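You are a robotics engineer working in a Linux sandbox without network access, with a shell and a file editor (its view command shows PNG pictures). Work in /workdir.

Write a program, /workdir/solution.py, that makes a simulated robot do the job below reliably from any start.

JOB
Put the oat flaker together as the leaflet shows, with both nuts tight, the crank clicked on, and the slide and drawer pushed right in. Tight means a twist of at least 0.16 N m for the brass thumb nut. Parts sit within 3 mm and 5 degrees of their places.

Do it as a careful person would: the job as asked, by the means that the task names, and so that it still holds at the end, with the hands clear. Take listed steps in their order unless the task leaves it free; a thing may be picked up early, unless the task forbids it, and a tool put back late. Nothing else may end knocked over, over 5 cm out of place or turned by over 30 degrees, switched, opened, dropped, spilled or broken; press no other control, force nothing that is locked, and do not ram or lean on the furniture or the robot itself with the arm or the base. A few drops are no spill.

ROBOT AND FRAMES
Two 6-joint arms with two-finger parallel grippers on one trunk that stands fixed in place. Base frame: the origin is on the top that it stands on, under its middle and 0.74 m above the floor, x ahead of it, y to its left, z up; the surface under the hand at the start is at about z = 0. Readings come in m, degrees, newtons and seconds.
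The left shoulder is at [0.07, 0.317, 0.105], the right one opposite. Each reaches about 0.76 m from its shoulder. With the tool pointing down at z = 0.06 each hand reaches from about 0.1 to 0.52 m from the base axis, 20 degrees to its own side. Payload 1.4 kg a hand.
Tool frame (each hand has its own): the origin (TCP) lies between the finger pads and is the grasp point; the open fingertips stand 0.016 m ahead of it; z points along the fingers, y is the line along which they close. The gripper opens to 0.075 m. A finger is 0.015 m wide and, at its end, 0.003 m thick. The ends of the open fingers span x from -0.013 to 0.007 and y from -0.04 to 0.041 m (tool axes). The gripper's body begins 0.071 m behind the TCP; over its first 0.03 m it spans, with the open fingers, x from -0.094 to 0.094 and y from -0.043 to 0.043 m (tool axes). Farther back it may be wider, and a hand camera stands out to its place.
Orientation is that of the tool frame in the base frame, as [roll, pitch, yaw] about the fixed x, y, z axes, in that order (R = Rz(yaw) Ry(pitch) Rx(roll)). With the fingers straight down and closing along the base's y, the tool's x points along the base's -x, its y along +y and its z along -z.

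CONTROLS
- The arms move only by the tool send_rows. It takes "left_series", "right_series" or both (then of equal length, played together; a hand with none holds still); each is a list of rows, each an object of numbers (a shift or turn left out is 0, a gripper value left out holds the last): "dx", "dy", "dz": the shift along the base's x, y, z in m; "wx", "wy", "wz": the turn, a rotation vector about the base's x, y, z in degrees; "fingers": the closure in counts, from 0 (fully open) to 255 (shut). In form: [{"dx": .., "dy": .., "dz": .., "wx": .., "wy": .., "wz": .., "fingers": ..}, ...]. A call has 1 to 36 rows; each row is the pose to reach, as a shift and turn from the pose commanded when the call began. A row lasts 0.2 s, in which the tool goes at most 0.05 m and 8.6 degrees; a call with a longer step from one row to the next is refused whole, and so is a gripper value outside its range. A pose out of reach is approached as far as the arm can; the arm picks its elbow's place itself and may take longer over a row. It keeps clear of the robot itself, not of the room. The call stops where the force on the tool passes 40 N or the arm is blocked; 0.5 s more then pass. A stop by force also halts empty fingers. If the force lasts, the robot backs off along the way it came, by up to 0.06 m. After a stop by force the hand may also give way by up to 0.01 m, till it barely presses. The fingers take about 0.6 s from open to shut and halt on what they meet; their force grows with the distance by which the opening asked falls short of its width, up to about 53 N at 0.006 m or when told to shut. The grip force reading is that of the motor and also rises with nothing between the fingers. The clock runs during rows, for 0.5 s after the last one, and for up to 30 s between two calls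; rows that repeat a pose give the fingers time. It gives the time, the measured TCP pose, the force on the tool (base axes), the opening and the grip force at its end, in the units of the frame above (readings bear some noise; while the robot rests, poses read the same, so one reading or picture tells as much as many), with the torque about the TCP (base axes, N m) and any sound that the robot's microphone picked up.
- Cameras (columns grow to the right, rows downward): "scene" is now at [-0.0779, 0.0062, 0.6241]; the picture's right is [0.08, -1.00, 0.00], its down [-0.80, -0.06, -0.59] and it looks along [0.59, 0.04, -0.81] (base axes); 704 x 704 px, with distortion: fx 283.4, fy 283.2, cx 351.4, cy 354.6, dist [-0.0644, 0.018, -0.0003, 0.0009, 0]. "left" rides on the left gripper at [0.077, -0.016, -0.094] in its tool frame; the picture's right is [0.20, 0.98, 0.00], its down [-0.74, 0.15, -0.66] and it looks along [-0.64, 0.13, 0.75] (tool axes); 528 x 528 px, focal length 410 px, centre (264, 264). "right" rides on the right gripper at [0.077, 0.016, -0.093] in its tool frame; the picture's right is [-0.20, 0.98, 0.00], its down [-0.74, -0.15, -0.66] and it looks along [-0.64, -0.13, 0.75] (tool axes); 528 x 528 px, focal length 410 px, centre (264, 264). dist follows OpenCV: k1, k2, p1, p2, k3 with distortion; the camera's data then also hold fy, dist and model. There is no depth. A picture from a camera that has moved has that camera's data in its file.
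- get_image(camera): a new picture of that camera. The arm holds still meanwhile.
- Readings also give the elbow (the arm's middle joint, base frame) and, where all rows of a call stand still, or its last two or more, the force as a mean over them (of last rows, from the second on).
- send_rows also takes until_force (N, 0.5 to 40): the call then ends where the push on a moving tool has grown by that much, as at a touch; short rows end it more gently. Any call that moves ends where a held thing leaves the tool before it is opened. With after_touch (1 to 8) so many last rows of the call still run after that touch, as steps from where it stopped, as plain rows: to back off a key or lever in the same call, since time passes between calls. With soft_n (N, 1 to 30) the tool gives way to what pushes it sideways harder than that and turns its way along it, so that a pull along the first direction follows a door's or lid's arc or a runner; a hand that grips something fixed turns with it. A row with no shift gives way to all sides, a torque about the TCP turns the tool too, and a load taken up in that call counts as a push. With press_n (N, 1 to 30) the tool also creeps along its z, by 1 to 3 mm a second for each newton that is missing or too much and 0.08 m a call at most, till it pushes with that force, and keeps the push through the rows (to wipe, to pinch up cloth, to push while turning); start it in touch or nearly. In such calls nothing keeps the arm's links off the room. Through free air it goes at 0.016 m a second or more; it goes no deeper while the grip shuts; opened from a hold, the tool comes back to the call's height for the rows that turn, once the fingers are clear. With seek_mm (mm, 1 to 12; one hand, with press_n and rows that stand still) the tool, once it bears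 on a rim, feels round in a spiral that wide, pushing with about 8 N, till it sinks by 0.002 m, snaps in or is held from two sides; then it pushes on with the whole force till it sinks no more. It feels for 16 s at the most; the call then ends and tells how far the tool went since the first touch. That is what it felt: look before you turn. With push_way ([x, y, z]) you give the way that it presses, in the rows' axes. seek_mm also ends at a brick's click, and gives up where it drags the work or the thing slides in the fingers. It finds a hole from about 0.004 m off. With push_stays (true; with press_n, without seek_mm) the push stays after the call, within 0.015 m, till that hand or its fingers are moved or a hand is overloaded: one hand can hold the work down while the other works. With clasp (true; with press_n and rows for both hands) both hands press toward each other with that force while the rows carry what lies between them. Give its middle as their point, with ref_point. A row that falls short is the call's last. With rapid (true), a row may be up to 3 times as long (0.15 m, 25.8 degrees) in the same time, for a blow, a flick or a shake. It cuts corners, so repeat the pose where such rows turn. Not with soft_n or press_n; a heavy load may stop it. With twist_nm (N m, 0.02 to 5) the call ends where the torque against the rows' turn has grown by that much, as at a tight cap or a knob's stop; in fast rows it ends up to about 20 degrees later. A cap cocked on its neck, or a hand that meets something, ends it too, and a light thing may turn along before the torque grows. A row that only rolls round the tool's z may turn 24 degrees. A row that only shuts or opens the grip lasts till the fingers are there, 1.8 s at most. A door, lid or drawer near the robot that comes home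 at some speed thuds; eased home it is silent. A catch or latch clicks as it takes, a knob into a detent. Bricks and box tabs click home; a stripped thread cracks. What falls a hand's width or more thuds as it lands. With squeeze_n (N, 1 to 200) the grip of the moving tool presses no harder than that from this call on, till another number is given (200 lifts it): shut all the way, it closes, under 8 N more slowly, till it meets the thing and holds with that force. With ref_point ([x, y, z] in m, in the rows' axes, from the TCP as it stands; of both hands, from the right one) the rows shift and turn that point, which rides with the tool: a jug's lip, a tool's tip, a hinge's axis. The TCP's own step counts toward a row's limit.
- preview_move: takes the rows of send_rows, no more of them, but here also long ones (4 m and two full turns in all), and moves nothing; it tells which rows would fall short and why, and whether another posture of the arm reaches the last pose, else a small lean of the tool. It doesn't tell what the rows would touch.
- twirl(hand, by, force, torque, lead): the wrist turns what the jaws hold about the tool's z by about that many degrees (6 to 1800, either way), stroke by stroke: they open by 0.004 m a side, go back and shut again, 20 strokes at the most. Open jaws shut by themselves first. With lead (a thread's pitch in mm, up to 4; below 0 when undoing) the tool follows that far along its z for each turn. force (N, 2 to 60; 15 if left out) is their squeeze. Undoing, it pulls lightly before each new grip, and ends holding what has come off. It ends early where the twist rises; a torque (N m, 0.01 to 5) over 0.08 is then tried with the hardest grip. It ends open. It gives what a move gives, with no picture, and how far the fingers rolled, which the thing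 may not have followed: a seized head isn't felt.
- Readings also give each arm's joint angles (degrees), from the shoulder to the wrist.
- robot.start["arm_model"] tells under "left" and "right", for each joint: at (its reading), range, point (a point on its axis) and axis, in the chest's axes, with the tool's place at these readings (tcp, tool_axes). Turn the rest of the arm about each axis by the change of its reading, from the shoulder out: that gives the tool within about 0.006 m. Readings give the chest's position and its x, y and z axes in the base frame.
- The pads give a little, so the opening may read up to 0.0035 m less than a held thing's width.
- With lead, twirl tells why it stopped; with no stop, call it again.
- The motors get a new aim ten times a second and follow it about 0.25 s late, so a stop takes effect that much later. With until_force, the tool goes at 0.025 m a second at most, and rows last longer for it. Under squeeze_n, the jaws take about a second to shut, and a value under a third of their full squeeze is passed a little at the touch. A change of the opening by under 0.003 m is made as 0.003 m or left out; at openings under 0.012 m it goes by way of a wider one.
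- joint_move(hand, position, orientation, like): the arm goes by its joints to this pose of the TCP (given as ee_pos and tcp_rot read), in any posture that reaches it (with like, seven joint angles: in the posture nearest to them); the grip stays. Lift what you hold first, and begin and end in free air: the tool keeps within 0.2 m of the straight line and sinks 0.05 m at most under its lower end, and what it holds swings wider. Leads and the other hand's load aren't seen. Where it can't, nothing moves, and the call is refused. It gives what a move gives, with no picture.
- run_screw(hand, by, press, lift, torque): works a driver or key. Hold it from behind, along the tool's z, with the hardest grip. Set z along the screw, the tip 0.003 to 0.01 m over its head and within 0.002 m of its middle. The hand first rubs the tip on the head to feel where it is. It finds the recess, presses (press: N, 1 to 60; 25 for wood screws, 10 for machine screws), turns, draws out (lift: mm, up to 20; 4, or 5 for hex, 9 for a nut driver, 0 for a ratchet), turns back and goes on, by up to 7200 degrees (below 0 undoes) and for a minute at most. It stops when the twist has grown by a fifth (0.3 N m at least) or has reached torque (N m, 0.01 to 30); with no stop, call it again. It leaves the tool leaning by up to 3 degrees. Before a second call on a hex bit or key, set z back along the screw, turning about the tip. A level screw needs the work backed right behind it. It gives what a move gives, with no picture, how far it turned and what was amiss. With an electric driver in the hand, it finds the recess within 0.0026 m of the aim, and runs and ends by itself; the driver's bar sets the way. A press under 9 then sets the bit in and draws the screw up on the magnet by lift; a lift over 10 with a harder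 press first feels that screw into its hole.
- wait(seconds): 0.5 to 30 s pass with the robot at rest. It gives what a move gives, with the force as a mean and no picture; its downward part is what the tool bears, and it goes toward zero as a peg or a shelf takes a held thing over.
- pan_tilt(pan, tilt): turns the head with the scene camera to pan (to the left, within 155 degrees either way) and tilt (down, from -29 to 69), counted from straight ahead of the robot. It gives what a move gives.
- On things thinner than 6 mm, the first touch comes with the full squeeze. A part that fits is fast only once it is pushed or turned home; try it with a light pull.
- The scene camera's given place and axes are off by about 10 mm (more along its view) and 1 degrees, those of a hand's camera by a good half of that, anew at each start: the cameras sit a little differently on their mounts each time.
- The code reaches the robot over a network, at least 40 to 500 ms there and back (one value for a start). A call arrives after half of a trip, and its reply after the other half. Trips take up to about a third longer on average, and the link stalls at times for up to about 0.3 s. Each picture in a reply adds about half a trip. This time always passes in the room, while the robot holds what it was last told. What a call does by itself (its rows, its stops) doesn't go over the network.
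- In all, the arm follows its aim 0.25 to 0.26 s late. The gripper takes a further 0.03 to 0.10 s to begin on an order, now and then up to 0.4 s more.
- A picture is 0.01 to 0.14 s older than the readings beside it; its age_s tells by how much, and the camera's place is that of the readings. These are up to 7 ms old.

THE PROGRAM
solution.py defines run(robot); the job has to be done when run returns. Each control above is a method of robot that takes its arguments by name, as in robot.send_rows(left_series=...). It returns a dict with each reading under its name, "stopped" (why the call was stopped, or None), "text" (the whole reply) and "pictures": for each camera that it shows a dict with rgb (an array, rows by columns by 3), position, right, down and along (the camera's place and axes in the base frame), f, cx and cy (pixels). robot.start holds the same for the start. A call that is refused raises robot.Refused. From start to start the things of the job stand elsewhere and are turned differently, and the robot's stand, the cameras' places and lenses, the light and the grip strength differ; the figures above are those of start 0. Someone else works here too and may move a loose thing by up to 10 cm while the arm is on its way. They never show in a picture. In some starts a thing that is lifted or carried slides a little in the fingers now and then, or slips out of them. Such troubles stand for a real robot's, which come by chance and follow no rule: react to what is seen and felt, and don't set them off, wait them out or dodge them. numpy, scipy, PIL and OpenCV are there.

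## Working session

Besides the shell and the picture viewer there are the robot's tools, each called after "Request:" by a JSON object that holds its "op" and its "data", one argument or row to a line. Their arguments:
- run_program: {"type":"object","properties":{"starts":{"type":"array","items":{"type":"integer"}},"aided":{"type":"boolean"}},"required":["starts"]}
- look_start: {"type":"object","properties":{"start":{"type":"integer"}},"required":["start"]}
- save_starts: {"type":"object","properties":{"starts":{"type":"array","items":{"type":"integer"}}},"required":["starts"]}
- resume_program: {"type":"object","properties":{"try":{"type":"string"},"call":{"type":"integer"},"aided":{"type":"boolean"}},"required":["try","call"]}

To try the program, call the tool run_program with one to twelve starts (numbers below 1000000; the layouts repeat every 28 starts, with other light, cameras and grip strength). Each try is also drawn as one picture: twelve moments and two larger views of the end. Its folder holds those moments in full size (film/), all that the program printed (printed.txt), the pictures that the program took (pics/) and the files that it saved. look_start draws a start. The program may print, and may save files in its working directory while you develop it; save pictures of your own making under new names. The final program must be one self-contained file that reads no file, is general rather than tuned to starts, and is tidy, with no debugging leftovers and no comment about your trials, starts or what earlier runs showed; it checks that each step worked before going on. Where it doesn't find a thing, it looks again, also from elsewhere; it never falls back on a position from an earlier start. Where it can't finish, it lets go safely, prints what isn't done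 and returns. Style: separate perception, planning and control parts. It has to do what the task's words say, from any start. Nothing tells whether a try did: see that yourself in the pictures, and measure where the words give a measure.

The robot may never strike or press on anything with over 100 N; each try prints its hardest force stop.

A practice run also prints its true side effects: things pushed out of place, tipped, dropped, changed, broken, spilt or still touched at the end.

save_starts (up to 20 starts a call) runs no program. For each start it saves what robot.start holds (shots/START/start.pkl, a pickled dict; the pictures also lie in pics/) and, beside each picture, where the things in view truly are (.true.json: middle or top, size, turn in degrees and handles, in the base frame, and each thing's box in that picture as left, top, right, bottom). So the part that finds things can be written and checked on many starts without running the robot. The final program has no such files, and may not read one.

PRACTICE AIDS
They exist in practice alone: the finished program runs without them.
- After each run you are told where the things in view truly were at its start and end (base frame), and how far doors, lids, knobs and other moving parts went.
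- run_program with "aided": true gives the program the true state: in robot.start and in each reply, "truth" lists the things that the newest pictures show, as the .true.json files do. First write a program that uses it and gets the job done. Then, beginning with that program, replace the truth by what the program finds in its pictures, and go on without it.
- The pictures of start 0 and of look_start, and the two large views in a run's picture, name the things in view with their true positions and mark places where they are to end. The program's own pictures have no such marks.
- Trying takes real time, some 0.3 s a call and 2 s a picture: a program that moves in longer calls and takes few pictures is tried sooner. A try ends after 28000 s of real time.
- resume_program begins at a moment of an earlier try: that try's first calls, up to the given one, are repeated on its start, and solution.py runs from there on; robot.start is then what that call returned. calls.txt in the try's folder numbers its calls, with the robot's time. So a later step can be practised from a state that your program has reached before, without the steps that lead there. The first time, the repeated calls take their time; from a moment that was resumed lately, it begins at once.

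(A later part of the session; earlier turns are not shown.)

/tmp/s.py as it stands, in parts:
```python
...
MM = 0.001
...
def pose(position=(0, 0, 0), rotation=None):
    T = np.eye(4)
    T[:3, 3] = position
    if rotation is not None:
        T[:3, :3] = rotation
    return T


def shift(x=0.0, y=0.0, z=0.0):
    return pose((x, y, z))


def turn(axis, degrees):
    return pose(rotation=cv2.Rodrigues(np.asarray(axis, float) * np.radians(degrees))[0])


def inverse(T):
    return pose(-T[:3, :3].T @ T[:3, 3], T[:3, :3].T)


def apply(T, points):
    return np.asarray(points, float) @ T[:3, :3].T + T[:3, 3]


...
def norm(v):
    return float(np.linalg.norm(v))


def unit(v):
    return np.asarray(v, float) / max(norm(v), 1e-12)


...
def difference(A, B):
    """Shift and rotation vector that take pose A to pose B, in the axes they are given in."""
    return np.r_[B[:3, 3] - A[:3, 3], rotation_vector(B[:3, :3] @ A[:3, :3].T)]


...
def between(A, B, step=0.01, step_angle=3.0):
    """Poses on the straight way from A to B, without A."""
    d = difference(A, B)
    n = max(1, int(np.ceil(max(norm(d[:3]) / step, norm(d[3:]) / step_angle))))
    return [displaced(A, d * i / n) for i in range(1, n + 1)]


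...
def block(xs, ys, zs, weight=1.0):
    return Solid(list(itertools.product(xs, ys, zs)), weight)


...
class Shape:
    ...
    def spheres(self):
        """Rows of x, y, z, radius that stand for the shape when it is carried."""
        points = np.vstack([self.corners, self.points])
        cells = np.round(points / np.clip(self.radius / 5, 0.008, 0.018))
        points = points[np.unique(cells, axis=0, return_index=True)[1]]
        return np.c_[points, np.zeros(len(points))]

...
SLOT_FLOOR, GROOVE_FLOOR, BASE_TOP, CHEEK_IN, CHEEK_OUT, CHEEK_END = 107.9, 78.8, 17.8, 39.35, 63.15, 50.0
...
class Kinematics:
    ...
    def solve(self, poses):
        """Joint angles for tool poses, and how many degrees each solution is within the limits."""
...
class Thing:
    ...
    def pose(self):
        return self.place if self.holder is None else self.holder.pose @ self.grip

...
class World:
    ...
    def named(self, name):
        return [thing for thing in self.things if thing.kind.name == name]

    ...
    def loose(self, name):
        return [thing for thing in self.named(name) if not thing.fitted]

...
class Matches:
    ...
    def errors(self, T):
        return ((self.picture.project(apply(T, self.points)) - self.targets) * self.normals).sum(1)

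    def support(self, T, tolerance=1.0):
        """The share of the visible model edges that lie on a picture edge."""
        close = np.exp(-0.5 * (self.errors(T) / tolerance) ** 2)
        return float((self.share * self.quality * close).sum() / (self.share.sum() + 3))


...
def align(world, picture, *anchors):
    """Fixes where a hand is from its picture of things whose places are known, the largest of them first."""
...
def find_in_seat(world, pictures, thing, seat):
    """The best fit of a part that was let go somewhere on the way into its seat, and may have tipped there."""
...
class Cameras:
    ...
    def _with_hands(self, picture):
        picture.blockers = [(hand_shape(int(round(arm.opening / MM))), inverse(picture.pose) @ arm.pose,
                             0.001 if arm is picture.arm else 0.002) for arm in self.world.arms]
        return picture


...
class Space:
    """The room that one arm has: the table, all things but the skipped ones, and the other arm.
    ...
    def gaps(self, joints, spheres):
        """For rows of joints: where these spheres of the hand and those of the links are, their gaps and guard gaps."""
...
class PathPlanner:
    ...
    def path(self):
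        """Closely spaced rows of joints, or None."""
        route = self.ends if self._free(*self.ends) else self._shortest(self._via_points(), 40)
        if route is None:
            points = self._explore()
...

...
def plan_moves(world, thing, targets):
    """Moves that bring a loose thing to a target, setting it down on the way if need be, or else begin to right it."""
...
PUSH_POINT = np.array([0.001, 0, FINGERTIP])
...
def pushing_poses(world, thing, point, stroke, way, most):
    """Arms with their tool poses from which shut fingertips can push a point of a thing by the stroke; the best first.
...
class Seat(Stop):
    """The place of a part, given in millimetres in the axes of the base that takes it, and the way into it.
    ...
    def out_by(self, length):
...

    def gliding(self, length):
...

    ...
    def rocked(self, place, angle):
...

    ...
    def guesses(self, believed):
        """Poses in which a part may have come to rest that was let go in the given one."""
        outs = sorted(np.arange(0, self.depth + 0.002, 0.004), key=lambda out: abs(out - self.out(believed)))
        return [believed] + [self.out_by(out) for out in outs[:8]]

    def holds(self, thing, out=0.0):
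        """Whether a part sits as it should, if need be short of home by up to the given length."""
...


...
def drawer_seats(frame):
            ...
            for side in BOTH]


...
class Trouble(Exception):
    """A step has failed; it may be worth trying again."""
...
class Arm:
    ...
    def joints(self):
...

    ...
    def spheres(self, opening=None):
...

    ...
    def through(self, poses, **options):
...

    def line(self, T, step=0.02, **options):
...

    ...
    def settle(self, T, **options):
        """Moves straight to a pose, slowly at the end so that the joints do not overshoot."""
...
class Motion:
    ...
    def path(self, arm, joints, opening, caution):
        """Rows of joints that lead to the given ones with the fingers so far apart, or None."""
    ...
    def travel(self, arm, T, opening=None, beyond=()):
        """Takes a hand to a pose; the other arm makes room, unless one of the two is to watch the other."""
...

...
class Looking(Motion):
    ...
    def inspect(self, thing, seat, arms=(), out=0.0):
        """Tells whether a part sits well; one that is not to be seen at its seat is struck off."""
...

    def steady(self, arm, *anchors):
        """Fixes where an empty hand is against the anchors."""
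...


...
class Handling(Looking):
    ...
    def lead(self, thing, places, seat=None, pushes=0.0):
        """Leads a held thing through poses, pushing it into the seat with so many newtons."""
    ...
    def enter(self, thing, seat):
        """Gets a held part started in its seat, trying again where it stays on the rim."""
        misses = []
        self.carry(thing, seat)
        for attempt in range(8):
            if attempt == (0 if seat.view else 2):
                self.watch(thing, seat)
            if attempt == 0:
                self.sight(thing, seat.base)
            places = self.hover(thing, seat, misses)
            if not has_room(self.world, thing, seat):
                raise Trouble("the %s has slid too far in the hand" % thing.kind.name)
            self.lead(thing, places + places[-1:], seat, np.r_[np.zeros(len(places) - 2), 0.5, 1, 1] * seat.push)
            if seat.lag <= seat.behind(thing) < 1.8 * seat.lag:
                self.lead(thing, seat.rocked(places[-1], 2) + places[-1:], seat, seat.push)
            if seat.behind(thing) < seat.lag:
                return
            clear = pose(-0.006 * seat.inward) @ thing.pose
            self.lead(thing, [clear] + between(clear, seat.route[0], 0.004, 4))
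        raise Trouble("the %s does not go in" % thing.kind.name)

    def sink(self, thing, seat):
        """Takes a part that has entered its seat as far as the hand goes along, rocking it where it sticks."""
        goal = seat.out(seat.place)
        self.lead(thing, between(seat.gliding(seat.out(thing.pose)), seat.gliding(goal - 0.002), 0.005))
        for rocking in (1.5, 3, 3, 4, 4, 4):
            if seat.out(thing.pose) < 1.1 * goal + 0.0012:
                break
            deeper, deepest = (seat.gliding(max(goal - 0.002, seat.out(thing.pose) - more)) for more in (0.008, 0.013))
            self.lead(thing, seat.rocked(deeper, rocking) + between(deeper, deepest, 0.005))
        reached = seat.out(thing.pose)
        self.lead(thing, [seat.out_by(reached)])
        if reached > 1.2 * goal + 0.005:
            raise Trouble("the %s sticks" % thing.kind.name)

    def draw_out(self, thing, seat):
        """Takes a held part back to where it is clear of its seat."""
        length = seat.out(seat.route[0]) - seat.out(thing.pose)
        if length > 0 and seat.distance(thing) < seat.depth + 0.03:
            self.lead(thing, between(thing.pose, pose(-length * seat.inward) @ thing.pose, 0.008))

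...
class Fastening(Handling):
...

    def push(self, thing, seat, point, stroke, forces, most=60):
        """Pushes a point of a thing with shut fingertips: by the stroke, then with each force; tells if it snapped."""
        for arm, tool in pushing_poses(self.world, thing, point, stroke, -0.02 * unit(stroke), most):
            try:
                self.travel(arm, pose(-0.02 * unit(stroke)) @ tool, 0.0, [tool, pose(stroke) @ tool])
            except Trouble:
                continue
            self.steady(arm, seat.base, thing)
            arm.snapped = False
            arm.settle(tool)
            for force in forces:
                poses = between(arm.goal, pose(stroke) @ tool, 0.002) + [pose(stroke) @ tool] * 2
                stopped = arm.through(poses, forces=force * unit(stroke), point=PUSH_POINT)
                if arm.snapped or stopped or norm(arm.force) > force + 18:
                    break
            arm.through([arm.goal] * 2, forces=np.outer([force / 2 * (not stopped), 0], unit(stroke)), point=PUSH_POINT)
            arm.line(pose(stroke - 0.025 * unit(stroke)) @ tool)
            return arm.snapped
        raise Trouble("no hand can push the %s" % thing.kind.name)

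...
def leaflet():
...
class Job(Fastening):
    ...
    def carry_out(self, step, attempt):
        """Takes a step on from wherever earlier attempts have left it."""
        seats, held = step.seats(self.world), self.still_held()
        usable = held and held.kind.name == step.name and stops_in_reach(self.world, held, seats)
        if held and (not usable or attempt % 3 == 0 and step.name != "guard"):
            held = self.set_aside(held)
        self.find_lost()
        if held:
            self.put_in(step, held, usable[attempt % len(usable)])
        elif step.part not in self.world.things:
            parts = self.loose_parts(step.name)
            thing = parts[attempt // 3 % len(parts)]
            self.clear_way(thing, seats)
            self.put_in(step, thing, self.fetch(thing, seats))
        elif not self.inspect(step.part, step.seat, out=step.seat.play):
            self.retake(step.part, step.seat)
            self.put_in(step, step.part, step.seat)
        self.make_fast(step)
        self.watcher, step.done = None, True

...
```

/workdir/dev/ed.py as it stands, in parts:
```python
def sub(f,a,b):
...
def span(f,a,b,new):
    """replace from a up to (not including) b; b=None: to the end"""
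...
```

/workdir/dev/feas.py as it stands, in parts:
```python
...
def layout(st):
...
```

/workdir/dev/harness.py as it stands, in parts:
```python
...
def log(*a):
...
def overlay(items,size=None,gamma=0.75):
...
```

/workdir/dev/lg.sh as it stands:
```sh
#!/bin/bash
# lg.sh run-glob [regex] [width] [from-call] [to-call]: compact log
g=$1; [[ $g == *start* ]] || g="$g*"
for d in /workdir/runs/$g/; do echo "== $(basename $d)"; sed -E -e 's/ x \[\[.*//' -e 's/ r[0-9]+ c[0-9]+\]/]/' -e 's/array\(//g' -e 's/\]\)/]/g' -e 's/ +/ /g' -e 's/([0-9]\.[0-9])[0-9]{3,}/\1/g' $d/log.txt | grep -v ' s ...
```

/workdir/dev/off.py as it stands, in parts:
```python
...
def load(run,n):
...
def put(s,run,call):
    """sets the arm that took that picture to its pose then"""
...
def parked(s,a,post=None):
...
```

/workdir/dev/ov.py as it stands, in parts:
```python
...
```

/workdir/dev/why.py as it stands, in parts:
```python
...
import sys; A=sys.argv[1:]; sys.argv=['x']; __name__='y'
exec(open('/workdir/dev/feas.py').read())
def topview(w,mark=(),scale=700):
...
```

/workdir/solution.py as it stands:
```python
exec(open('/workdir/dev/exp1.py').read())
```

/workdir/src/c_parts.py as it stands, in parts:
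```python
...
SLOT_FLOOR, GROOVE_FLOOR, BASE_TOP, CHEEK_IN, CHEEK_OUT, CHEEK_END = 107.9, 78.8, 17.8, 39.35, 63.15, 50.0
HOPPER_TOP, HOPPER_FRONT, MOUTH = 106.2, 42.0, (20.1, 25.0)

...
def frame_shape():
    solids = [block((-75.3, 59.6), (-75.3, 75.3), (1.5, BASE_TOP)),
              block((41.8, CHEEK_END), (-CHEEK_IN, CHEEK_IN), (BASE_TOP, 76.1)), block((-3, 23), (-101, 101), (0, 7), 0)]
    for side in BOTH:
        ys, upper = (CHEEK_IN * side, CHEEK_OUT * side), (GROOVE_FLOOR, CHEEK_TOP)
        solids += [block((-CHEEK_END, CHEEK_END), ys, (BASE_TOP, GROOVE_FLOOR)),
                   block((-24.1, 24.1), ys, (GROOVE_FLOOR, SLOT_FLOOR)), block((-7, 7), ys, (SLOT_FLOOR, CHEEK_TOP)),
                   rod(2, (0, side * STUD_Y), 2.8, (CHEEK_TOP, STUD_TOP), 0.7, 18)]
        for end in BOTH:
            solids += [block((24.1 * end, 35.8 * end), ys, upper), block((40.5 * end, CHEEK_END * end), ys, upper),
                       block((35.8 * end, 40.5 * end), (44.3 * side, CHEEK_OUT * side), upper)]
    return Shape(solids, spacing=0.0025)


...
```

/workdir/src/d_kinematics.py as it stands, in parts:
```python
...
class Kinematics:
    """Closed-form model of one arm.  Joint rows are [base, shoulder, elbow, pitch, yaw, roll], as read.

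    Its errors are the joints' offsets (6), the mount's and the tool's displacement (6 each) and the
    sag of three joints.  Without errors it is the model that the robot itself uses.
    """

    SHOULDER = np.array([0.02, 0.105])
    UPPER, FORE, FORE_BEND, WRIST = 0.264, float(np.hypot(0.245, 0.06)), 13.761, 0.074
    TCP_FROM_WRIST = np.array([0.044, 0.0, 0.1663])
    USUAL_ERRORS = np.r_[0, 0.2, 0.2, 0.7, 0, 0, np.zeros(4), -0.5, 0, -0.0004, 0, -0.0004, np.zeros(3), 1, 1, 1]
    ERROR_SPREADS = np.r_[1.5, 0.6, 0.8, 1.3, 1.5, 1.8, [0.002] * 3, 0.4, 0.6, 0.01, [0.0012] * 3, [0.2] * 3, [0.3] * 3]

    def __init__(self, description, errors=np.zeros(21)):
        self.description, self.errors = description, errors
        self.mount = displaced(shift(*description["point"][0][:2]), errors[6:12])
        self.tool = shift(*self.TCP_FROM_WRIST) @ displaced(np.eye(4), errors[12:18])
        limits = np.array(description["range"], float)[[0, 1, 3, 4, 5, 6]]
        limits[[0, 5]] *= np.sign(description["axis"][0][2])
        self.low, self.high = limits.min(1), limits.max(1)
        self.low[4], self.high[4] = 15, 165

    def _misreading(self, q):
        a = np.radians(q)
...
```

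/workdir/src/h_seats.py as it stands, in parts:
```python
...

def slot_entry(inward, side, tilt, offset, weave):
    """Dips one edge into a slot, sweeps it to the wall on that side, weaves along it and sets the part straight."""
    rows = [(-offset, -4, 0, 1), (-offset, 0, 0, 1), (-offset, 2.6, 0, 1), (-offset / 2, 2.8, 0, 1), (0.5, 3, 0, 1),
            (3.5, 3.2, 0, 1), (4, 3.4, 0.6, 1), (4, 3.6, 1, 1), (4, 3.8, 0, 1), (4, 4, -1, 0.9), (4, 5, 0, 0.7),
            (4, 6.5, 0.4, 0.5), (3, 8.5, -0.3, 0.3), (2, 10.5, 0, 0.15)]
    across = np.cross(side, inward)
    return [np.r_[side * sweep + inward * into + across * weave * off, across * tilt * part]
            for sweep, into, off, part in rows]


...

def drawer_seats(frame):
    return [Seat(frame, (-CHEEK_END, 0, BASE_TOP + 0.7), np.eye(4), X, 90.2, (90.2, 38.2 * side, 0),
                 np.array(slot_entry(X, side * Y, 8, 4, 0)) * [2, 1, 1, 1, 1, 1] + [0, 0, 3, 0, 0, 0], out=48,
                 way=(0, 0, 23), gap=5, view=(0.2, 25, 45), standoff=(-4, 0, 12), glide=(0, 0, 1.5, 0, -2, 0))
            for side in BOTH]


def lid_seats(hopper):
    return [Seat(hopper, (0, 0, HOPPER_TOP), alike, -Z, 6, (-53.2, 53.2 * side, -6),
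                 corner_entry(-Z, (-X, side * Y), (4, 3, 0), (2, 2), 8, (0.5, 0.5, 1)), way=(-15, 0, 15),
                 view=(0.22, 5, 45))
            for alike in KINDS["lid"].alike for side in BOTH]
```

```bash
cd /workdir && cat > /tmp/a.py <<'E'
import sys
__name__='x'
exec(open('/workdir/dev/feas.py').read())
src=open('/workdir/src/h_seats.py').read()
part=src[src.index('def drawer_seats'):src.index('def lid_seats')]
for out in map(int,sys.argv[1].split(',')):
  exec(part.replace('out=48','out=%d'%out))
  print('OUT',out)
  for st in range(28):
    s=layout(st); w=s.world; t0=time.time()
    for step in leaflet():
        name,seats=step.name,step.seats(w)
        th=min(w.loose(name),key=lambda t:norm(t.middle-w.frame.middle)) if w.loose(name) else None
        if name=='drawer':
            ms=plan_moves(w,th,seats) if th else None
            if ms:
                m=ms[-1]; tool=m.target.place@th.kind.grasps[m.grasp]; q=m.arm.kin.solve(tool)[0]
                room=Space(w,m.arm,[th],alone=True).gaps(q,m.arm.spheres(th.kind.widths[m.grasp]))[1].min()
                print('%d:%+.0f %s %d r%.0f'%(st,w.frame.place[1,3]*10,''.join(m.arm.side[0] for m in ms),m.grasp,room*1e3),end=' | ',flush=True)
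            else: print(st,'XX',end=' | ')
            break
        th=th or w.add(name,seats[0].home); th.place,th.fitted=seats[0].home,True
  print()
E
(python3 /tmp/a.py 48,36 > /tmp/o1 &  python3 /tmp/a.py 42,30 > /tmp/o2; wait); cat /tmp/o1 /tmp/o2
cat > /tmp/b.py <<'E'
exec(open('/workdir/dev/off.py').read())
k=KINDS['drawer']
for i,(g,w,c) in enumerate(zip(k.grasps,k.widths,k.costs)):
    if i%2==0 and c<10: print(i,(apply(g,[0,0,.016])*1e3).round().astype(int).tolist(),g[:3,2].round(1).tolist(),c,end=' | ')
E
python3 /tmp/b.py
```

```text
OUT 48
0:+0 rr 95 r4 | 1:+1 rr 95 r4 | 2:-0 rl 61 r4 | 3:+0 r 95 r4 | 4:+1 r 95 r4 | 5:-0 rr 95 r4 | 6:+0 rr 95 r4 | 7:-1 r 69 r5 | 8:-0 r 95 r4 | 9:+1 rl 84 r5 | 10:-0 rr 95 r4 | 11:-1 r 69 r5 | 12:-1 r 69 r5 | 13:-1 r 69 r5 | 14:+0 rr 95 r4 | 15:-0 rr 95 r4 | 16:+0 rr 95 r4 | 17:+0 r 95 r4 | 18:-1 r 95 r4 | 19:+0 r 95 r4 | 20:-1 r 95 r4 | 21:-0 rr 95 r4 | 22:+0 rr 95 r4 | 23:+1 rr 95 r4 | 24:+1 rl 84 r5 | 25:+0 rr 95 r4 | 26:+0 rr 95 r4 | 27:-1 r 69 r5 | 
OUT 36
0:+0 rr 145 r7 | 1:+1 rr 145 r7 | 2:-0 rl 145 r7 | 3:+0 r 145 r7 | 4:+1 rl 145 r7 | 5:-0 rr 145 r7 | 6:+0 rr 145 r7 | 7:-1 rr 145 r7 | 8:-0 rl 145 r7 | 9:+1 rr 145 r7 | 10:-0 r 145 r7 | 11:-1 r 145 r7 | 12:-1 r 145 r7 | 13:-1 r 162 r15 | 14:+0 rr 145 r7 | 15:-0 rl 145 r7 | 16:+0 r 145 r7 | 17:+0 r 176 r33 | 18:-1 r 145 r7 | 19:+0 r 177 r2 | 20:-1 r 145 r7 | 21:-0 r 145 r7 | 22:+0 rr 145 r7 | 23:+1 r 145 r7 | 24:+1 r 145 r7 | 25:+0 rl 145 r7 | 26:+0 r 145 r7 | 27:-1 rr 145 r7 | 
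OUT 42
0:+0 rr 145 r12 | 1:+1 rr 145 r12 | 2:-0 rl 145 r12 | 3:+0 r 145 r12 | 4:+1 rl 86 r1 | 5:-0 rr 145 r12 | 6:+0 rr 145 r12 | 7:-1 r 71 r1 | 8:-0 rl 145 r12 | 9:+1 rl 240 r10 | 10:-0 r 145 r12 | 11:-1 r 71 r1 | 12:-1 r 71 r1 | 13:-1 r 71 r1 | 14:+0 r 177 r7 | 15:-0 rl 145 r12 | 16:+0 r 145 r12 | 17:+0 r 176 r33 | 18:-1 rr 71 r1 | 19:+0 r 177 r8 | 20:-1 r 145 r12 | 21:-0 r 145 r12 | 22:+0 rr 145 r12 | 23:+1 r 145 r12 | 24:+1 rl 86 r1 | 25:+0 rl 145 r12 | 26:+0 r 145 r12 | 27:-1 r 71 r1 | 
OUT 30
0:+0 rr 145 r2 | 1:+1 rr 145 r2 | 2:-0 rl 145 r2 | 3:+0 r 145 r2 | 4:+1 rl 145 r2 | 5:-0 rr 145 r2 | 6:+0 rr 145 r2 | 7:-1 rr 145 r2 | 8:-0 rl 145 r2 | 9:+1 rr 145 r2 | 10:-0 r 145 r2 | 11:-1 r 145 r2 | 12:-1 r 145 r2 | 13:-1 r 162 r11 | 14:+0 rr 145 r2 | 15:-0 rl 145 r2 | 16:+0 r 145 r2 | 17:+0 r 176 r31 | 18:-1 r 145 r2 | 19:+0 rr 145 r2 | 20:-1 r 145 r2 | 21:-0 r 145 r2 | 22:+0 rr 145 r2 | 23:+1 r 145 r2 | 24:+1 r 145 r2 | 25:+0 rl 145 r2 | 26:+0 r 145 r2 | 27:-1 rr 145 r2 | 
0 [24, 36, 33] [0.5, 0.0, -0.9] 0.0 | 2 [21, 36, 32] [0.2, 0.0, -1.0] 0.0 | 4 [19, 36, 32] [-0.2, 0.0, -1.0] 0.0 | 6 [17, 36, 32] [-0.3, 0.0, -0.9] 0.0 | 8 [16, 36, 33] [-0.5, 0.0, -0.9] 0.0 | 10 [15, 36, 34] [-0.6, 0.0, -0.8] 0.0 | 12 [13, 36, 36] [-0.9, 0.0, -0.5] 0.0 | 14 [51, 36, 35] [0.8, 0.0, -0.6] 1.0 | 16 [49, 36, 33] [0.5, 0.0, -0.9] 1.0 | 18 [46, 36, 32] [0.2, 0.0, -1.0] 1.0 | 20 [45, 36, 32] [0.0, 0.0, -1.0] 1.0 | 22 [44, 36, 32] [-0.2, 0.0, -1.0] 1.0 | 24 [42, 36, 32] [-0.3, 0.0, -0.9] 1.0 | 26 [41, 36, 33] [-0.5, 0.0, -0.9] 1.0 | 28 [39, 36, 35] [-0.8, 0.0, -0.6] 1.0 | 30 [24, -36, 33] [0.5, 0.0, -0.9] 0.0 | 32 [21, -36, 32] [0.2, 0.0, -1.0] 0.0 | 34 [19, -36, 32] [-0.2, 0.0, -1.0] 0.0 | 36 [17, -36, 32] [-0.3, 0.0, -0.9] 0.0 | 38 [16, -36, 33] [-0.5, 0.0, -0.9] 0.0 | 40 [15, -36, 34] [-0.6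, 0.0, -0.8] 0.0 | 42 [13, -36, 36] [-0.9, 0.0, -0.5] 0.0 | 44 [51, -36, 35] [0.8, 0.0, -0.6] 1.0 | 46 [49, -36, 33] [0.5, 0.0, -0.9] 1.0 | 48 [46, -36, 32] [0.2, 0.0, -1.0] 1.0 | 50 [45, -36, 32] [0.0, 0.0, -1.0] 1.0 | 52 [44, -36, 32] [-0.2, 0.0, -1.0] 1.0 | 54 [42, -36, 32] [-0.3, 0.0, -0.9] 1.0 | 56 [41, -36, 33] [-0.5, 0.0, -0.9] 1.0 | 58 [39, -36, 35] [-0.8, 0.0, -0.6] 1.0 | 60 [-2, -7, 42] [0.0, -0.9, -0.5] 1.0 | 62 [-2, -6, 41] [0.0, -0.8, -0.6] 1.0 | 64 [-2, -5, 40] [0.0, -0.6, -0.8] 1.0 | 66 [-2, -4, 39] [0.0, -0.5, -0.9] 1.0 | 68 [-2, -3, 38] [0.0, -0.3, -0.9] 1.0 | 70 [-2, -1, 42] [0.0, -0.3, -0.9] 3.0 | 72 [-2, -1, 38] [0.0, -0.2, -1.0] 1.0 | 74 [-2, -1, 42] [0.0, -0.2, -1.0] 3.0 | 76 [-2, 0, 38] [0.0, 0.0, -1.0] 1.0 | 78 [-2, 0, 42] [0.0, 0.0, -1.0] 3.0 | 80 [-2, 1, 38] [0.0, 0.2, -1.0] 1.0 | 82 [-2, 1, 42] [0.0, 0.2, -1.0] 3.0 | 84 [-2, 3, 38] [0.0, 0.3, -0.9] 1.0 | 86 [-2, 1, 42] [0.0, 0.3, -0.9] 3.0 | 88 [-2, 4, 39] [0.0, 0.5, -0.9] 1.0 | 90 [-2, 5, 40] [0.0, 0.6, -0.8] 1.0 | 92 [-2, 6, 41] [0.0, 0.8, -0.6] 1.0 | 94 [-2, 7, 42] [0.0, 0.9, -0.5] 1.0 | 96 [88, -7, 42] [0.0, -0.9, -0.5] 1.0 | 98 [88, -6, 41] [0.0, -0.8, -0.6] 1.0 | 100 [88, -5, 40] [0.0, -0.6, -0.8] 1.0 | 102 [88, -4, 39] [0.0, -0.5, -0.9] 1.0 | 104 [88, -3, 38] [0.0, -0.3, -0.9] 1.0 | 106 [88, -1, 42] [0.0, -0.3, -0.9] 3.0 | 108 [88, -1, 38] [0.0, -0.2, -1.0] 1.0 | 110 [88, -1, 42] [0.0, -0.2, -1.0] 3.0 | 112 [88, 0, 38] [0.0, 0.0, -1.0] 1.0 | 114 [88, 0, 42] [0.0, 0.0, -1.0] 3.0 | 116 [88, 1, 38] [0.0, 0.2, -1.0] 1.0 | 118 [88, 1, 42] [0.0, 0.2, -1.0] 3.0 | 120 [88, 3, 38] [0.0, 0.3, -0.9] 1.0 | 122 [88, 1, 42] [0.0, 0.3, -0.9] 3.0 | 124 [88, 4, 39] [0.0, 0.5, -0.9] 1.0 | 126 [88, 5, 40] [0.0, 0.6, -0.8] 1.0 | 128 [88, 6, 41] [0.0, 0.8, -0.6] 1.0 | 130 [88, 7, 42] [0.0, 0.9, -0.5] 1.0 | 
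```

```bash
cd /workdir && N=16 dev/lg.sh 067_start127 '.' 200 800 829; N=12 dev/lg.sh 067_start130 '.' 330 808 826; for s in 120 121 123 125 126 128 129 131; do awk '/CHECKPOINT slide/{f=1} f' runs/067_start$s/log.txt | grep -E 'pushed' | sed -E 's/^\[[^]]*\]//; s/ +/ /g' | tr '\n' ';' | cut -c1-330; echo; done
```

```text
== 067_start127
[805 1573s] fit align frame 0.69/308 drawer 0.69/197
[807 1581s] pushed 3 None [ 2.61 -1.98 9.86 -0.58 -2.02 0.02] [-5.9 3.6 3.6]
[808 1583s] pushed 7 None [16.11 -2.65 13.17 -1.86 -3.97 1.91] [-3.6 0.4 1.3]
[815 1592s] fit inspect drawer 0.61/321 frame 0.71/499
[815 1592s] error drawer [-15.45 -0.02 -0.32 0.29 -0.43 -0.57]
[822 1609s] fit inspect drawer 0.64/338 frame 0.74/464
[822 1609s] error drawer [-15.67 1.59 0.05 -0.19 -0.43 -1.33]
[828 1628s] fit align frame 0.71/408 drawer 0.76/148
== 067_start130
[809 1410s] fit inspect drawer 0.72/358 frame 0.75/366
[809 1410s] error drawer [-46.72 1.95 0.63 -0.61 0.06 -1.74]
[816 1428s] fit align frame 0.79/225 drawer 0.70/139
[818 1436s] call send_rows {} stopped: stopped in row 26 (right hand): the force on the tool passed its limit at 47 N (the readings are from after the stop); the commanded pose is now the measured one | stops so far: 1, the hardest at 47 N / stopped in row 26 (right hand): the force on the tool passed its limit at 47 N (the read
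[818 1436s] pushed 3 stopped in row 26 (right hand): the force on the tool passed its limit at 47 N (the readings are from after the stop); the commanded pose is now the measured one [-5.63 -2.19 4.26 -1.79 -1.57 0.63] [-3.6 -1.1 1.6]
[825 1445s] fit inspect drawer 0.65/343 frame 0.74/476
[825 1445s] error drawer [ 0.44 0.93 0.14 -0.13 -0.39 -0.16]
[825 1445s] CHECKPOINT drawer
 pushed 3 None [ 0.88 2.22 10.33 0.43 -1.84 0.06] [-5.7 -2.3 3.6]; pushed 7 None [ 2.44 2.05 10.72 0.49 -1.89 0.02] [-8.8 -2.2 4.3]; pushed 7 None [ 0.68 4.62 10.5 -0.21 -2.78 1.94] [-19.3 8.6 8.2]; pushed 12 None [ 1.66 5.49 10.48 -0.29 -2.94 2.05] [-22.4 7.7 8.1];

 pushed 3 None [-4.51 0.57 2.37 1.26 -0.89 -0.55] [-25.3 9.6 11.2];

 pushed 3 None [-4.42 0.8 -5.51 -0.91 1.11 1.19] [-7.6 -0.2 1.2]; pushed 7 None [-4.03 0.39 -5.51 -1.02 1.06 1.3 ] [-8.1 1.6 -1.1];

 pushed 3 None [-0.23 -5.1 -3.41 -1.05 0.12 -0.41] [-4.1 -0.6 0.6]; pushed 7 None [ 0.46 -6. -3.29 -1.41 -0.03 -0.58] [-7.4 -3.5 0.9];

 pushed 3 None [-4.74 -6.86 0.87 -1.18 0.75 -1.45] [-6. 0.6 0. ]; pushed 7 None [-3.12 -9.04 2.86 -1.85 0.56 -1.36] [-8. -0.8 -0.4];

 pushed 3 None [-2.18 5.47 3.95 1.42 0.12 0.63] [-4.6 -1.5 1.3]; pushed 7 None [-1.28 4.7 4.07 1.28 0.01 0.51] [-8.3 -1.6 1.5];

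 pushed 3 None [-5.12 6.94 1.48 1.09 0.46 1.46] [-6. -0.5 0.3]; pushed 7 None [-4.12 7.23 1.7 1.28 0.39 1.26] [-11.3 -1.2 0.5];

 pushed 3 None [-4.88 5.59 1.32 0.8 0.6 1.28] [-5.6 -0.7 0.7]; pushed 7 None [-3.87 5.5 1.52 0.75 0.39 1.07] [-9.5 -2.3 0.3];
```

```bash
cd /workdir && cat > /tmp/e.py <<'E'
import sys; sys.path.insert(0,'/workdir/dev')
from ed import *
sub('d_', """        self.low[4], self.high[4] = 15, 165
""", """        self.low[4], self.high[4] = 15, 165
        self.low, self.high = self.low - np.minimum(errors[:6] + 1, 0), self.high - np.maximum(errors[:6] - 1, 0)
""")
sub('d_', """    sag of three joints.  Without errors it is the model that the robot itself uses.
""", """    sag of three joints.  Without errors it is the model that the robot itself uses.  The limits hold for
    the readings and, give or take a degree, for the true angles as well.
""")
sub('h_seats', """def slot_entry(""", '''class Bay(Seat):
    """The drawer's seat.  Left too far out, a drawer tips over the base's edge, against the guard or onto the table."""

    def guesses(self, believed):
        edge = self.base.place @ shift(-BASE_FRONT * MM, 0, BASE_TOP * MM)
        overhangs = np.arange(36, 72, 4)
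        tips = [(36, 6), (36, 11), (40, 11), (44, 12), *zip(overhangs, np.degrees(np.arcsin(BASE_TOP / overhangs)))]
        return super().guesses(believed) + [edge @ turn(Y, -angle) @ inverse(edge) @ self.out_by((overhang + 17.5) * MM)
                                            for overhang, angle in tips]


def slot_entry(''')
sub('h_seats', """    return [Seat(frame, (-CHEEK_END, 0, BASE_TOP + 0.7), np.eye(4), X, 90.2, (90.2, 38.2 * side, 0),
                 np.array(slot_entry(X, side * Y, 8, 4, 0)) * [2, 1, 1, 1, 1, 1] + [0, 0, 3, 0, 0, 0], out=48,
                 way=""", """    return [Bay(frame, (-CHEEK_END, 0, BASE_TOP + 0.7), np.eye(4), X, 90.2, (90.2, 38.2 * side, 0),
                np.array(slot_entry(X, side * Y, 8, 4, 0)) * [2, 1, 1, 1, 1, 1] + [0, 0, 3, 0, 0, 0], out=48,
                way=""")
sub('c_parts', "HOPPER_TOP, HOPPER_FRONT, MOUTH = 106.2, 42.0, (20.1, 25.0)", "BASE_FRONT, HOPPER_TOP, HOPPER_FRONT, MOUTH = 75.3, 106.2, 42.0, (20.1, 25.0)")
sub('c_parts', "block((-75.3, 59.6), (-75.3, 75.3)", "block((-BASE_FRONT, 59.6), (-75.3, 75.3)")
E
cat dev/ed.py; python3 /tmp/e.py
cat > /tmp/a.py <<'E'
exec(open('/workdir/dev/off.py').read())
run='067_start124'
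s=load(run,788); w=s.world
d=w.named('drawer')[0]; seat=drawer_seats(w.frame)[0]
for c in (819,826,831):
    for a in s.arms: parked(s,a)
    a,p=put(s,run,c); a.opening=.075 if c>820 else a.opening; p=s.cameras._with_hands(p)
    d.place=seat.out_by(.052); d.fitted=True
    align(w,p,w.frame); t=time.time()
    f=find_in_seat(w,[p],d,seat); d.place=f.poses[d]
    print(c,a.side,'%.2f/%d'%(f.support[d],f.count[d]),difference(seat.home,d.place)*U,'out %.1f'%(seat.out(d.place)*1e3),seat.holds(d,seat.play),d.middle,'%.1fs'%(time.time()-t))
    cv2.imwrite('/workdir/runs/%s/t%d.jpg'%(run,c),overlay(f.fit.items)[...,::-1])
E
python3 /tmp/a.py; python3 dev/ov.py 067_start124 3 420 t8
```

```text
def sub(f,a,b):
    f='/workdir/src/'+[x for x in __import__('os').listdir('/workdir/src') if x.startswith(f)][0]
    s=open(f).read(); assert s.count(a)==1,(f,a,s.count(a)); open(f,'w').write(s.replace(a,b))
def span(f,a,b,new):
    """replace from a up to (not including) b; b=None: to the end"""
    f='/workdir/src/'+[x for x in __import__('os').listdir('/workdir/src') if x.startswith(f)][0]
    s=open(f).read(); assert s.count(a)==1,(f,a,s.count(a)); i=s.index(a); j=len(s) if b is None else s.index(b,i+1); open(f,'w').write(s[:i]+new+s[j:])
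819 left 0.74/283 [-55.26  -1.41  -5.29   0.33 -10.64  -0.95] out 56.2 True [ 0.28 -0.1   0.05] 0.9s
826 right 0.84/477 [-53.02   0.58 -13.78   0.73 -29.48  -0.32] out 64.5 False [ 0.27 -0.1   0.04] 1.2s
831 left 0.76/419 [-52.79  -1.97 -14.42   0.38 -27.44   0.37] out 63.2 False [ 0.27 -0.1   0.04] 1.2s
```

```bash
cd /workdir && cat > /tmp/e.py <<'E'
import sys; sys.path.insert(0,'/workdir/dev')
from ed import *
sub('h_seats', "return [believed] + [self.out_by(out) for out in outs[:8]]", "return [believed] + [self.out_by(out) for out in outs]")
sub('h_seats', """        overhangs = np.arange(36, 72, 4)
        tips = [(36, 6), (36, 11), (40, 11), (44, 12), *zip(overhangs, np.degrees(np.arcsin(BASE_TOP / overhangs)))]
        return super().guesses(believed) + [edge @ turn(Y, -angle) @ inverse(edge) @ self.out_by((overhang + 17.5) * MM)
                                            for overhang, angle in tips]
""", """        tips = [(54, 6), (54, 11), (58, 11), (62, 12)]
        tips += [(out, np.degrees(np.arcsin(BASE_TOP / (out - 17.5)))) for out in range(54, 90, 4)]
        return super().guesses(believed) + [edge @ turn(Y, -angle) @ inverse(edge) @ self.out_by(out * MM)
                                            for out, angle in tips]
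""")
span('k_', "    def sink(self", "    def draw_out(", '''    def sink(self, thing, seat):
        """Takes a part that has entered its seat as far as the hand goes along; where it drags, rocks it and pushes."""
        goal = seat.out(seat.place)
        self.lead(thing, between(seat.gliding(seat.out(thing.pose)), seat.gliding(goal - 0.002), 0.005))
        for rocking, push in ((1.5, 0.4), (3, 0.8), (3, 1.2), (4, 1.6), (4, 2), (4, 2.5)):
            log("sunk", rocking, "short %.1f" % ((seat.out(thing.pose) - goal) * 1e3), difference(seat.place, thing.pose) * U, thing.holder.force)  #D
            if seat.out(thing.pose) < goal + 0.0012:
                break
            deeper, deepest = (seat.gliding(max(goal - 0.002, seat.out(thing.pose) - more)) for more in (0.008, 0.013))
            self.lead(thing, seat.rocked(deeper, rocking) + between(deeper, deepest, 0.005), seat if goal else None, push)
        reached = seat.out(thing.pose)
        self.lead(thing, [seat.out_by(reached)])
        if reached > 1.2 * goal + 0.005:
            raise Trouble("the %s sticks" % thing.kind.name)

''')
sub('k_', """            self.lead(thing, [clear] + between(clear, seat.route[0], 0.004, 4))
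        raise""", """            self.lead(thing, [clear] + between(clear, seat.route[0], 0.004, 4))
        thing.holder.refused.append((seat.place @ inverse(thing.grip), 3.0))
        raise""")
sub('m_job', """attempt % 3 == 0 and step.name != "guard"):""", """attempt % 3 == 0):""")
span('l_', "    def push(self", None, '''    def push(self, thing, seat, point, stroke, stages, most=60):
        """Pushes a point of a thing with shut fingertips; tells whether it snapped.

        Each stage goes to so many millimetres short of the stroke's end, with so many newtons.
        """
        way = unit(stroke)
        for arm, tool in pushing_poses(self.world, thing, point, stroke, -0.02 * way, most):
            try:
                self.travel(arm, pose(-0.02 * way) @ tool, 0.0, [tool, pose(stroke) @ tool])
            except Trouble:
                continue
            self.steady(arm, seat.base, thing)
            arm.snapped = False
            arm.settle(pose(-stages[0][0] * MM * way) @ tool)
            for short, force in stages:
                end = pose(stroke - short * MM * way) @ tool
                stopped = arm.through(between(arm.goal, end, 0.002) + [end] * 2, forces=force * way, point=PUSH_POINT)
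                log("pushed", force, stopped, difference(pose(stroke) @ tool, arm.pose) * U, arm.force)  #D
                if arm.snapped or stopped or norm(arm.force) > 14 + 1.2 * force:
                    break
            arm.through([arm.goal] * 2, forces=np.outer([force / 2 * (not stopped), 0], way), point=PUSH_POINT)
            arm.line(pose(stroke - 0.025 * way) @ tool)
            return arm.snapped
        raise Trouble("no hand can push the %s" % thing.kind.name)

    def press_on(self, crank, seat):
        """Pushes the hub of a crank that hangs on its axle till it snaps, or is seen to be right on."""
        hub, stages = apply(crank.place, [0, -0.0197, 0]), [(0, force) for force in (8, 14, 20, 26, 32, 36)]
        snapped = self.push(crank, seat, hub, 0.002 * seat.inward, stages, 35)
        if not self.inspect(crank, seat) or not snapped and seat.out(crank.place) > 0.001:
            raise Trouble("the crank does not click on")

    def push_home(self, thing, seat, handle):
        """Pushes a part that runs in a guide right in, by a point of it given in millimetres."""
        for force, doubt in ((7, 0.0016), (12, 0.002), (12, seat.slack)):
            stroke = seat.inward * (seat.out(thing.place) + 0.002)
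            stages = [(5, 0.1 * force), (3.5, 0.25 * force), (2, 0.55 * force), (0.5, force)]
            self.push(thing, seat, apply(thing.place, np.array(handle) * MM), stroke, stages)
            thing.place = seat.home
            if self.inspect(thing, seat) and seat.out(thing.place) < doubt:
                return
            if not seat.holds(thing, seat.play):
                break
        raise Trouble("the %s does not go right in" % thing.kind.name)
''')
E
python3 /tmp/e.py; python3 dev/build.py /tmp/s.py; for s in 120 124 125 127 128 130; do grep -E 'CHECKPOINT (hopper|slide)' runs/067_start$s/log.txt | cut -c1-60 | tr '\n' ' '; echo; done; cat dev/slips.py
```

```text
undefined set()
unused defs set()
unused globals set()
set-only attrs set()
unused local resting {'_place'}
lines 3124 long []
[717 1212s r1299 c82] CHECKPOINT hopper [766 1289s r1388 c92] CHECKPOINT slide 
[711 1164s r1220 c79] CHECKPOINT hopper [788 1279s r1348 c92] CHECKPOINT slide 
[690 1247s r1284 c94] CHECKPOINT hopper [782 1412s r1474 c120] CHECKPOINT slide 
[715 1399s r1394 c100] CHECKPOINT hopper [765 1489s r1493 c111] CHECKPOINT slide 
[695 1139s r1234 c92] CHECKPOINT hopper [768 1255s r1353 c108] CHECKPOINT slide 
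[711 1261s r1313 c93] CHECKPOINT hopper [779 1367s r1434 c107] CHECKPOINT slide 
"""full job with deliberate drops during carries (test of the recovery)"""
exec(open('/workdir/dev/harness.py').read())
ODDS={'bush':.3,'guard':0}
class SlipJob(DevJob):
    due=None
    def persist(s,step):
        s.rng=s.__dict__.get('rng') or np.random.default_rng(start_number()+1000)
        s.due=step.name if not step.done and s.rng.random()<ODDS.get(step.name,.5) else None
        DevJob.persist(s,step)
    def travel_joints(s,arm,goals,opening=None):
        th=s.world.load(arm)
        if th is not None and th.kind.name==s.due:
            rows=s.path(arm,goals[0],None,0)
            if rows is not None and arm.allows(np.vstack([rows,goals])):
                s.due=None; k=int(s.rng.integers(1,len(rows))) if len(rows)>1 else 1
                wide=arm.opening+.012
                arm.play(rows[:min(k+2,len(rows))],np.array([0.]*(k-1)+[wide]*3)[:min(k+2,len(rows))],squeeze_n=200)
                log('DROP',th.kind.name,k,len(rows),th.middle*1e3)
                arm.fingers(wide+.01); arm.fingers(0)
                raise Trouble('let fall')
        return DevJob.travel_joints(s,arm,goals,opening)
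    def locate(s,thing,*a):
        was=thing.tumbled; DevJob.locate(s,thing,*a)
        if was:
            tr=[t for t in SPY.last_truth if NAMES.get(t['name'])==thing.kind.name]
            t=min(tr,key=lambda t:norm(np.array(t['centre'])-thing.middle),default=None)
            log('LIES',thing.kind.name,thing.middle*1e3,'tilt %.0f'%np.degrees(np.arccos(np.clip(thing.place[2,:3]@thing.kind.lying[0][2,:3],-1,1))),'true',t and (np.array(t['centre'])*1e3,t.get('tilt')))
OWN.add('SlipJob')
def run(robot):
    go(SlipJob(spy(robot)))
```

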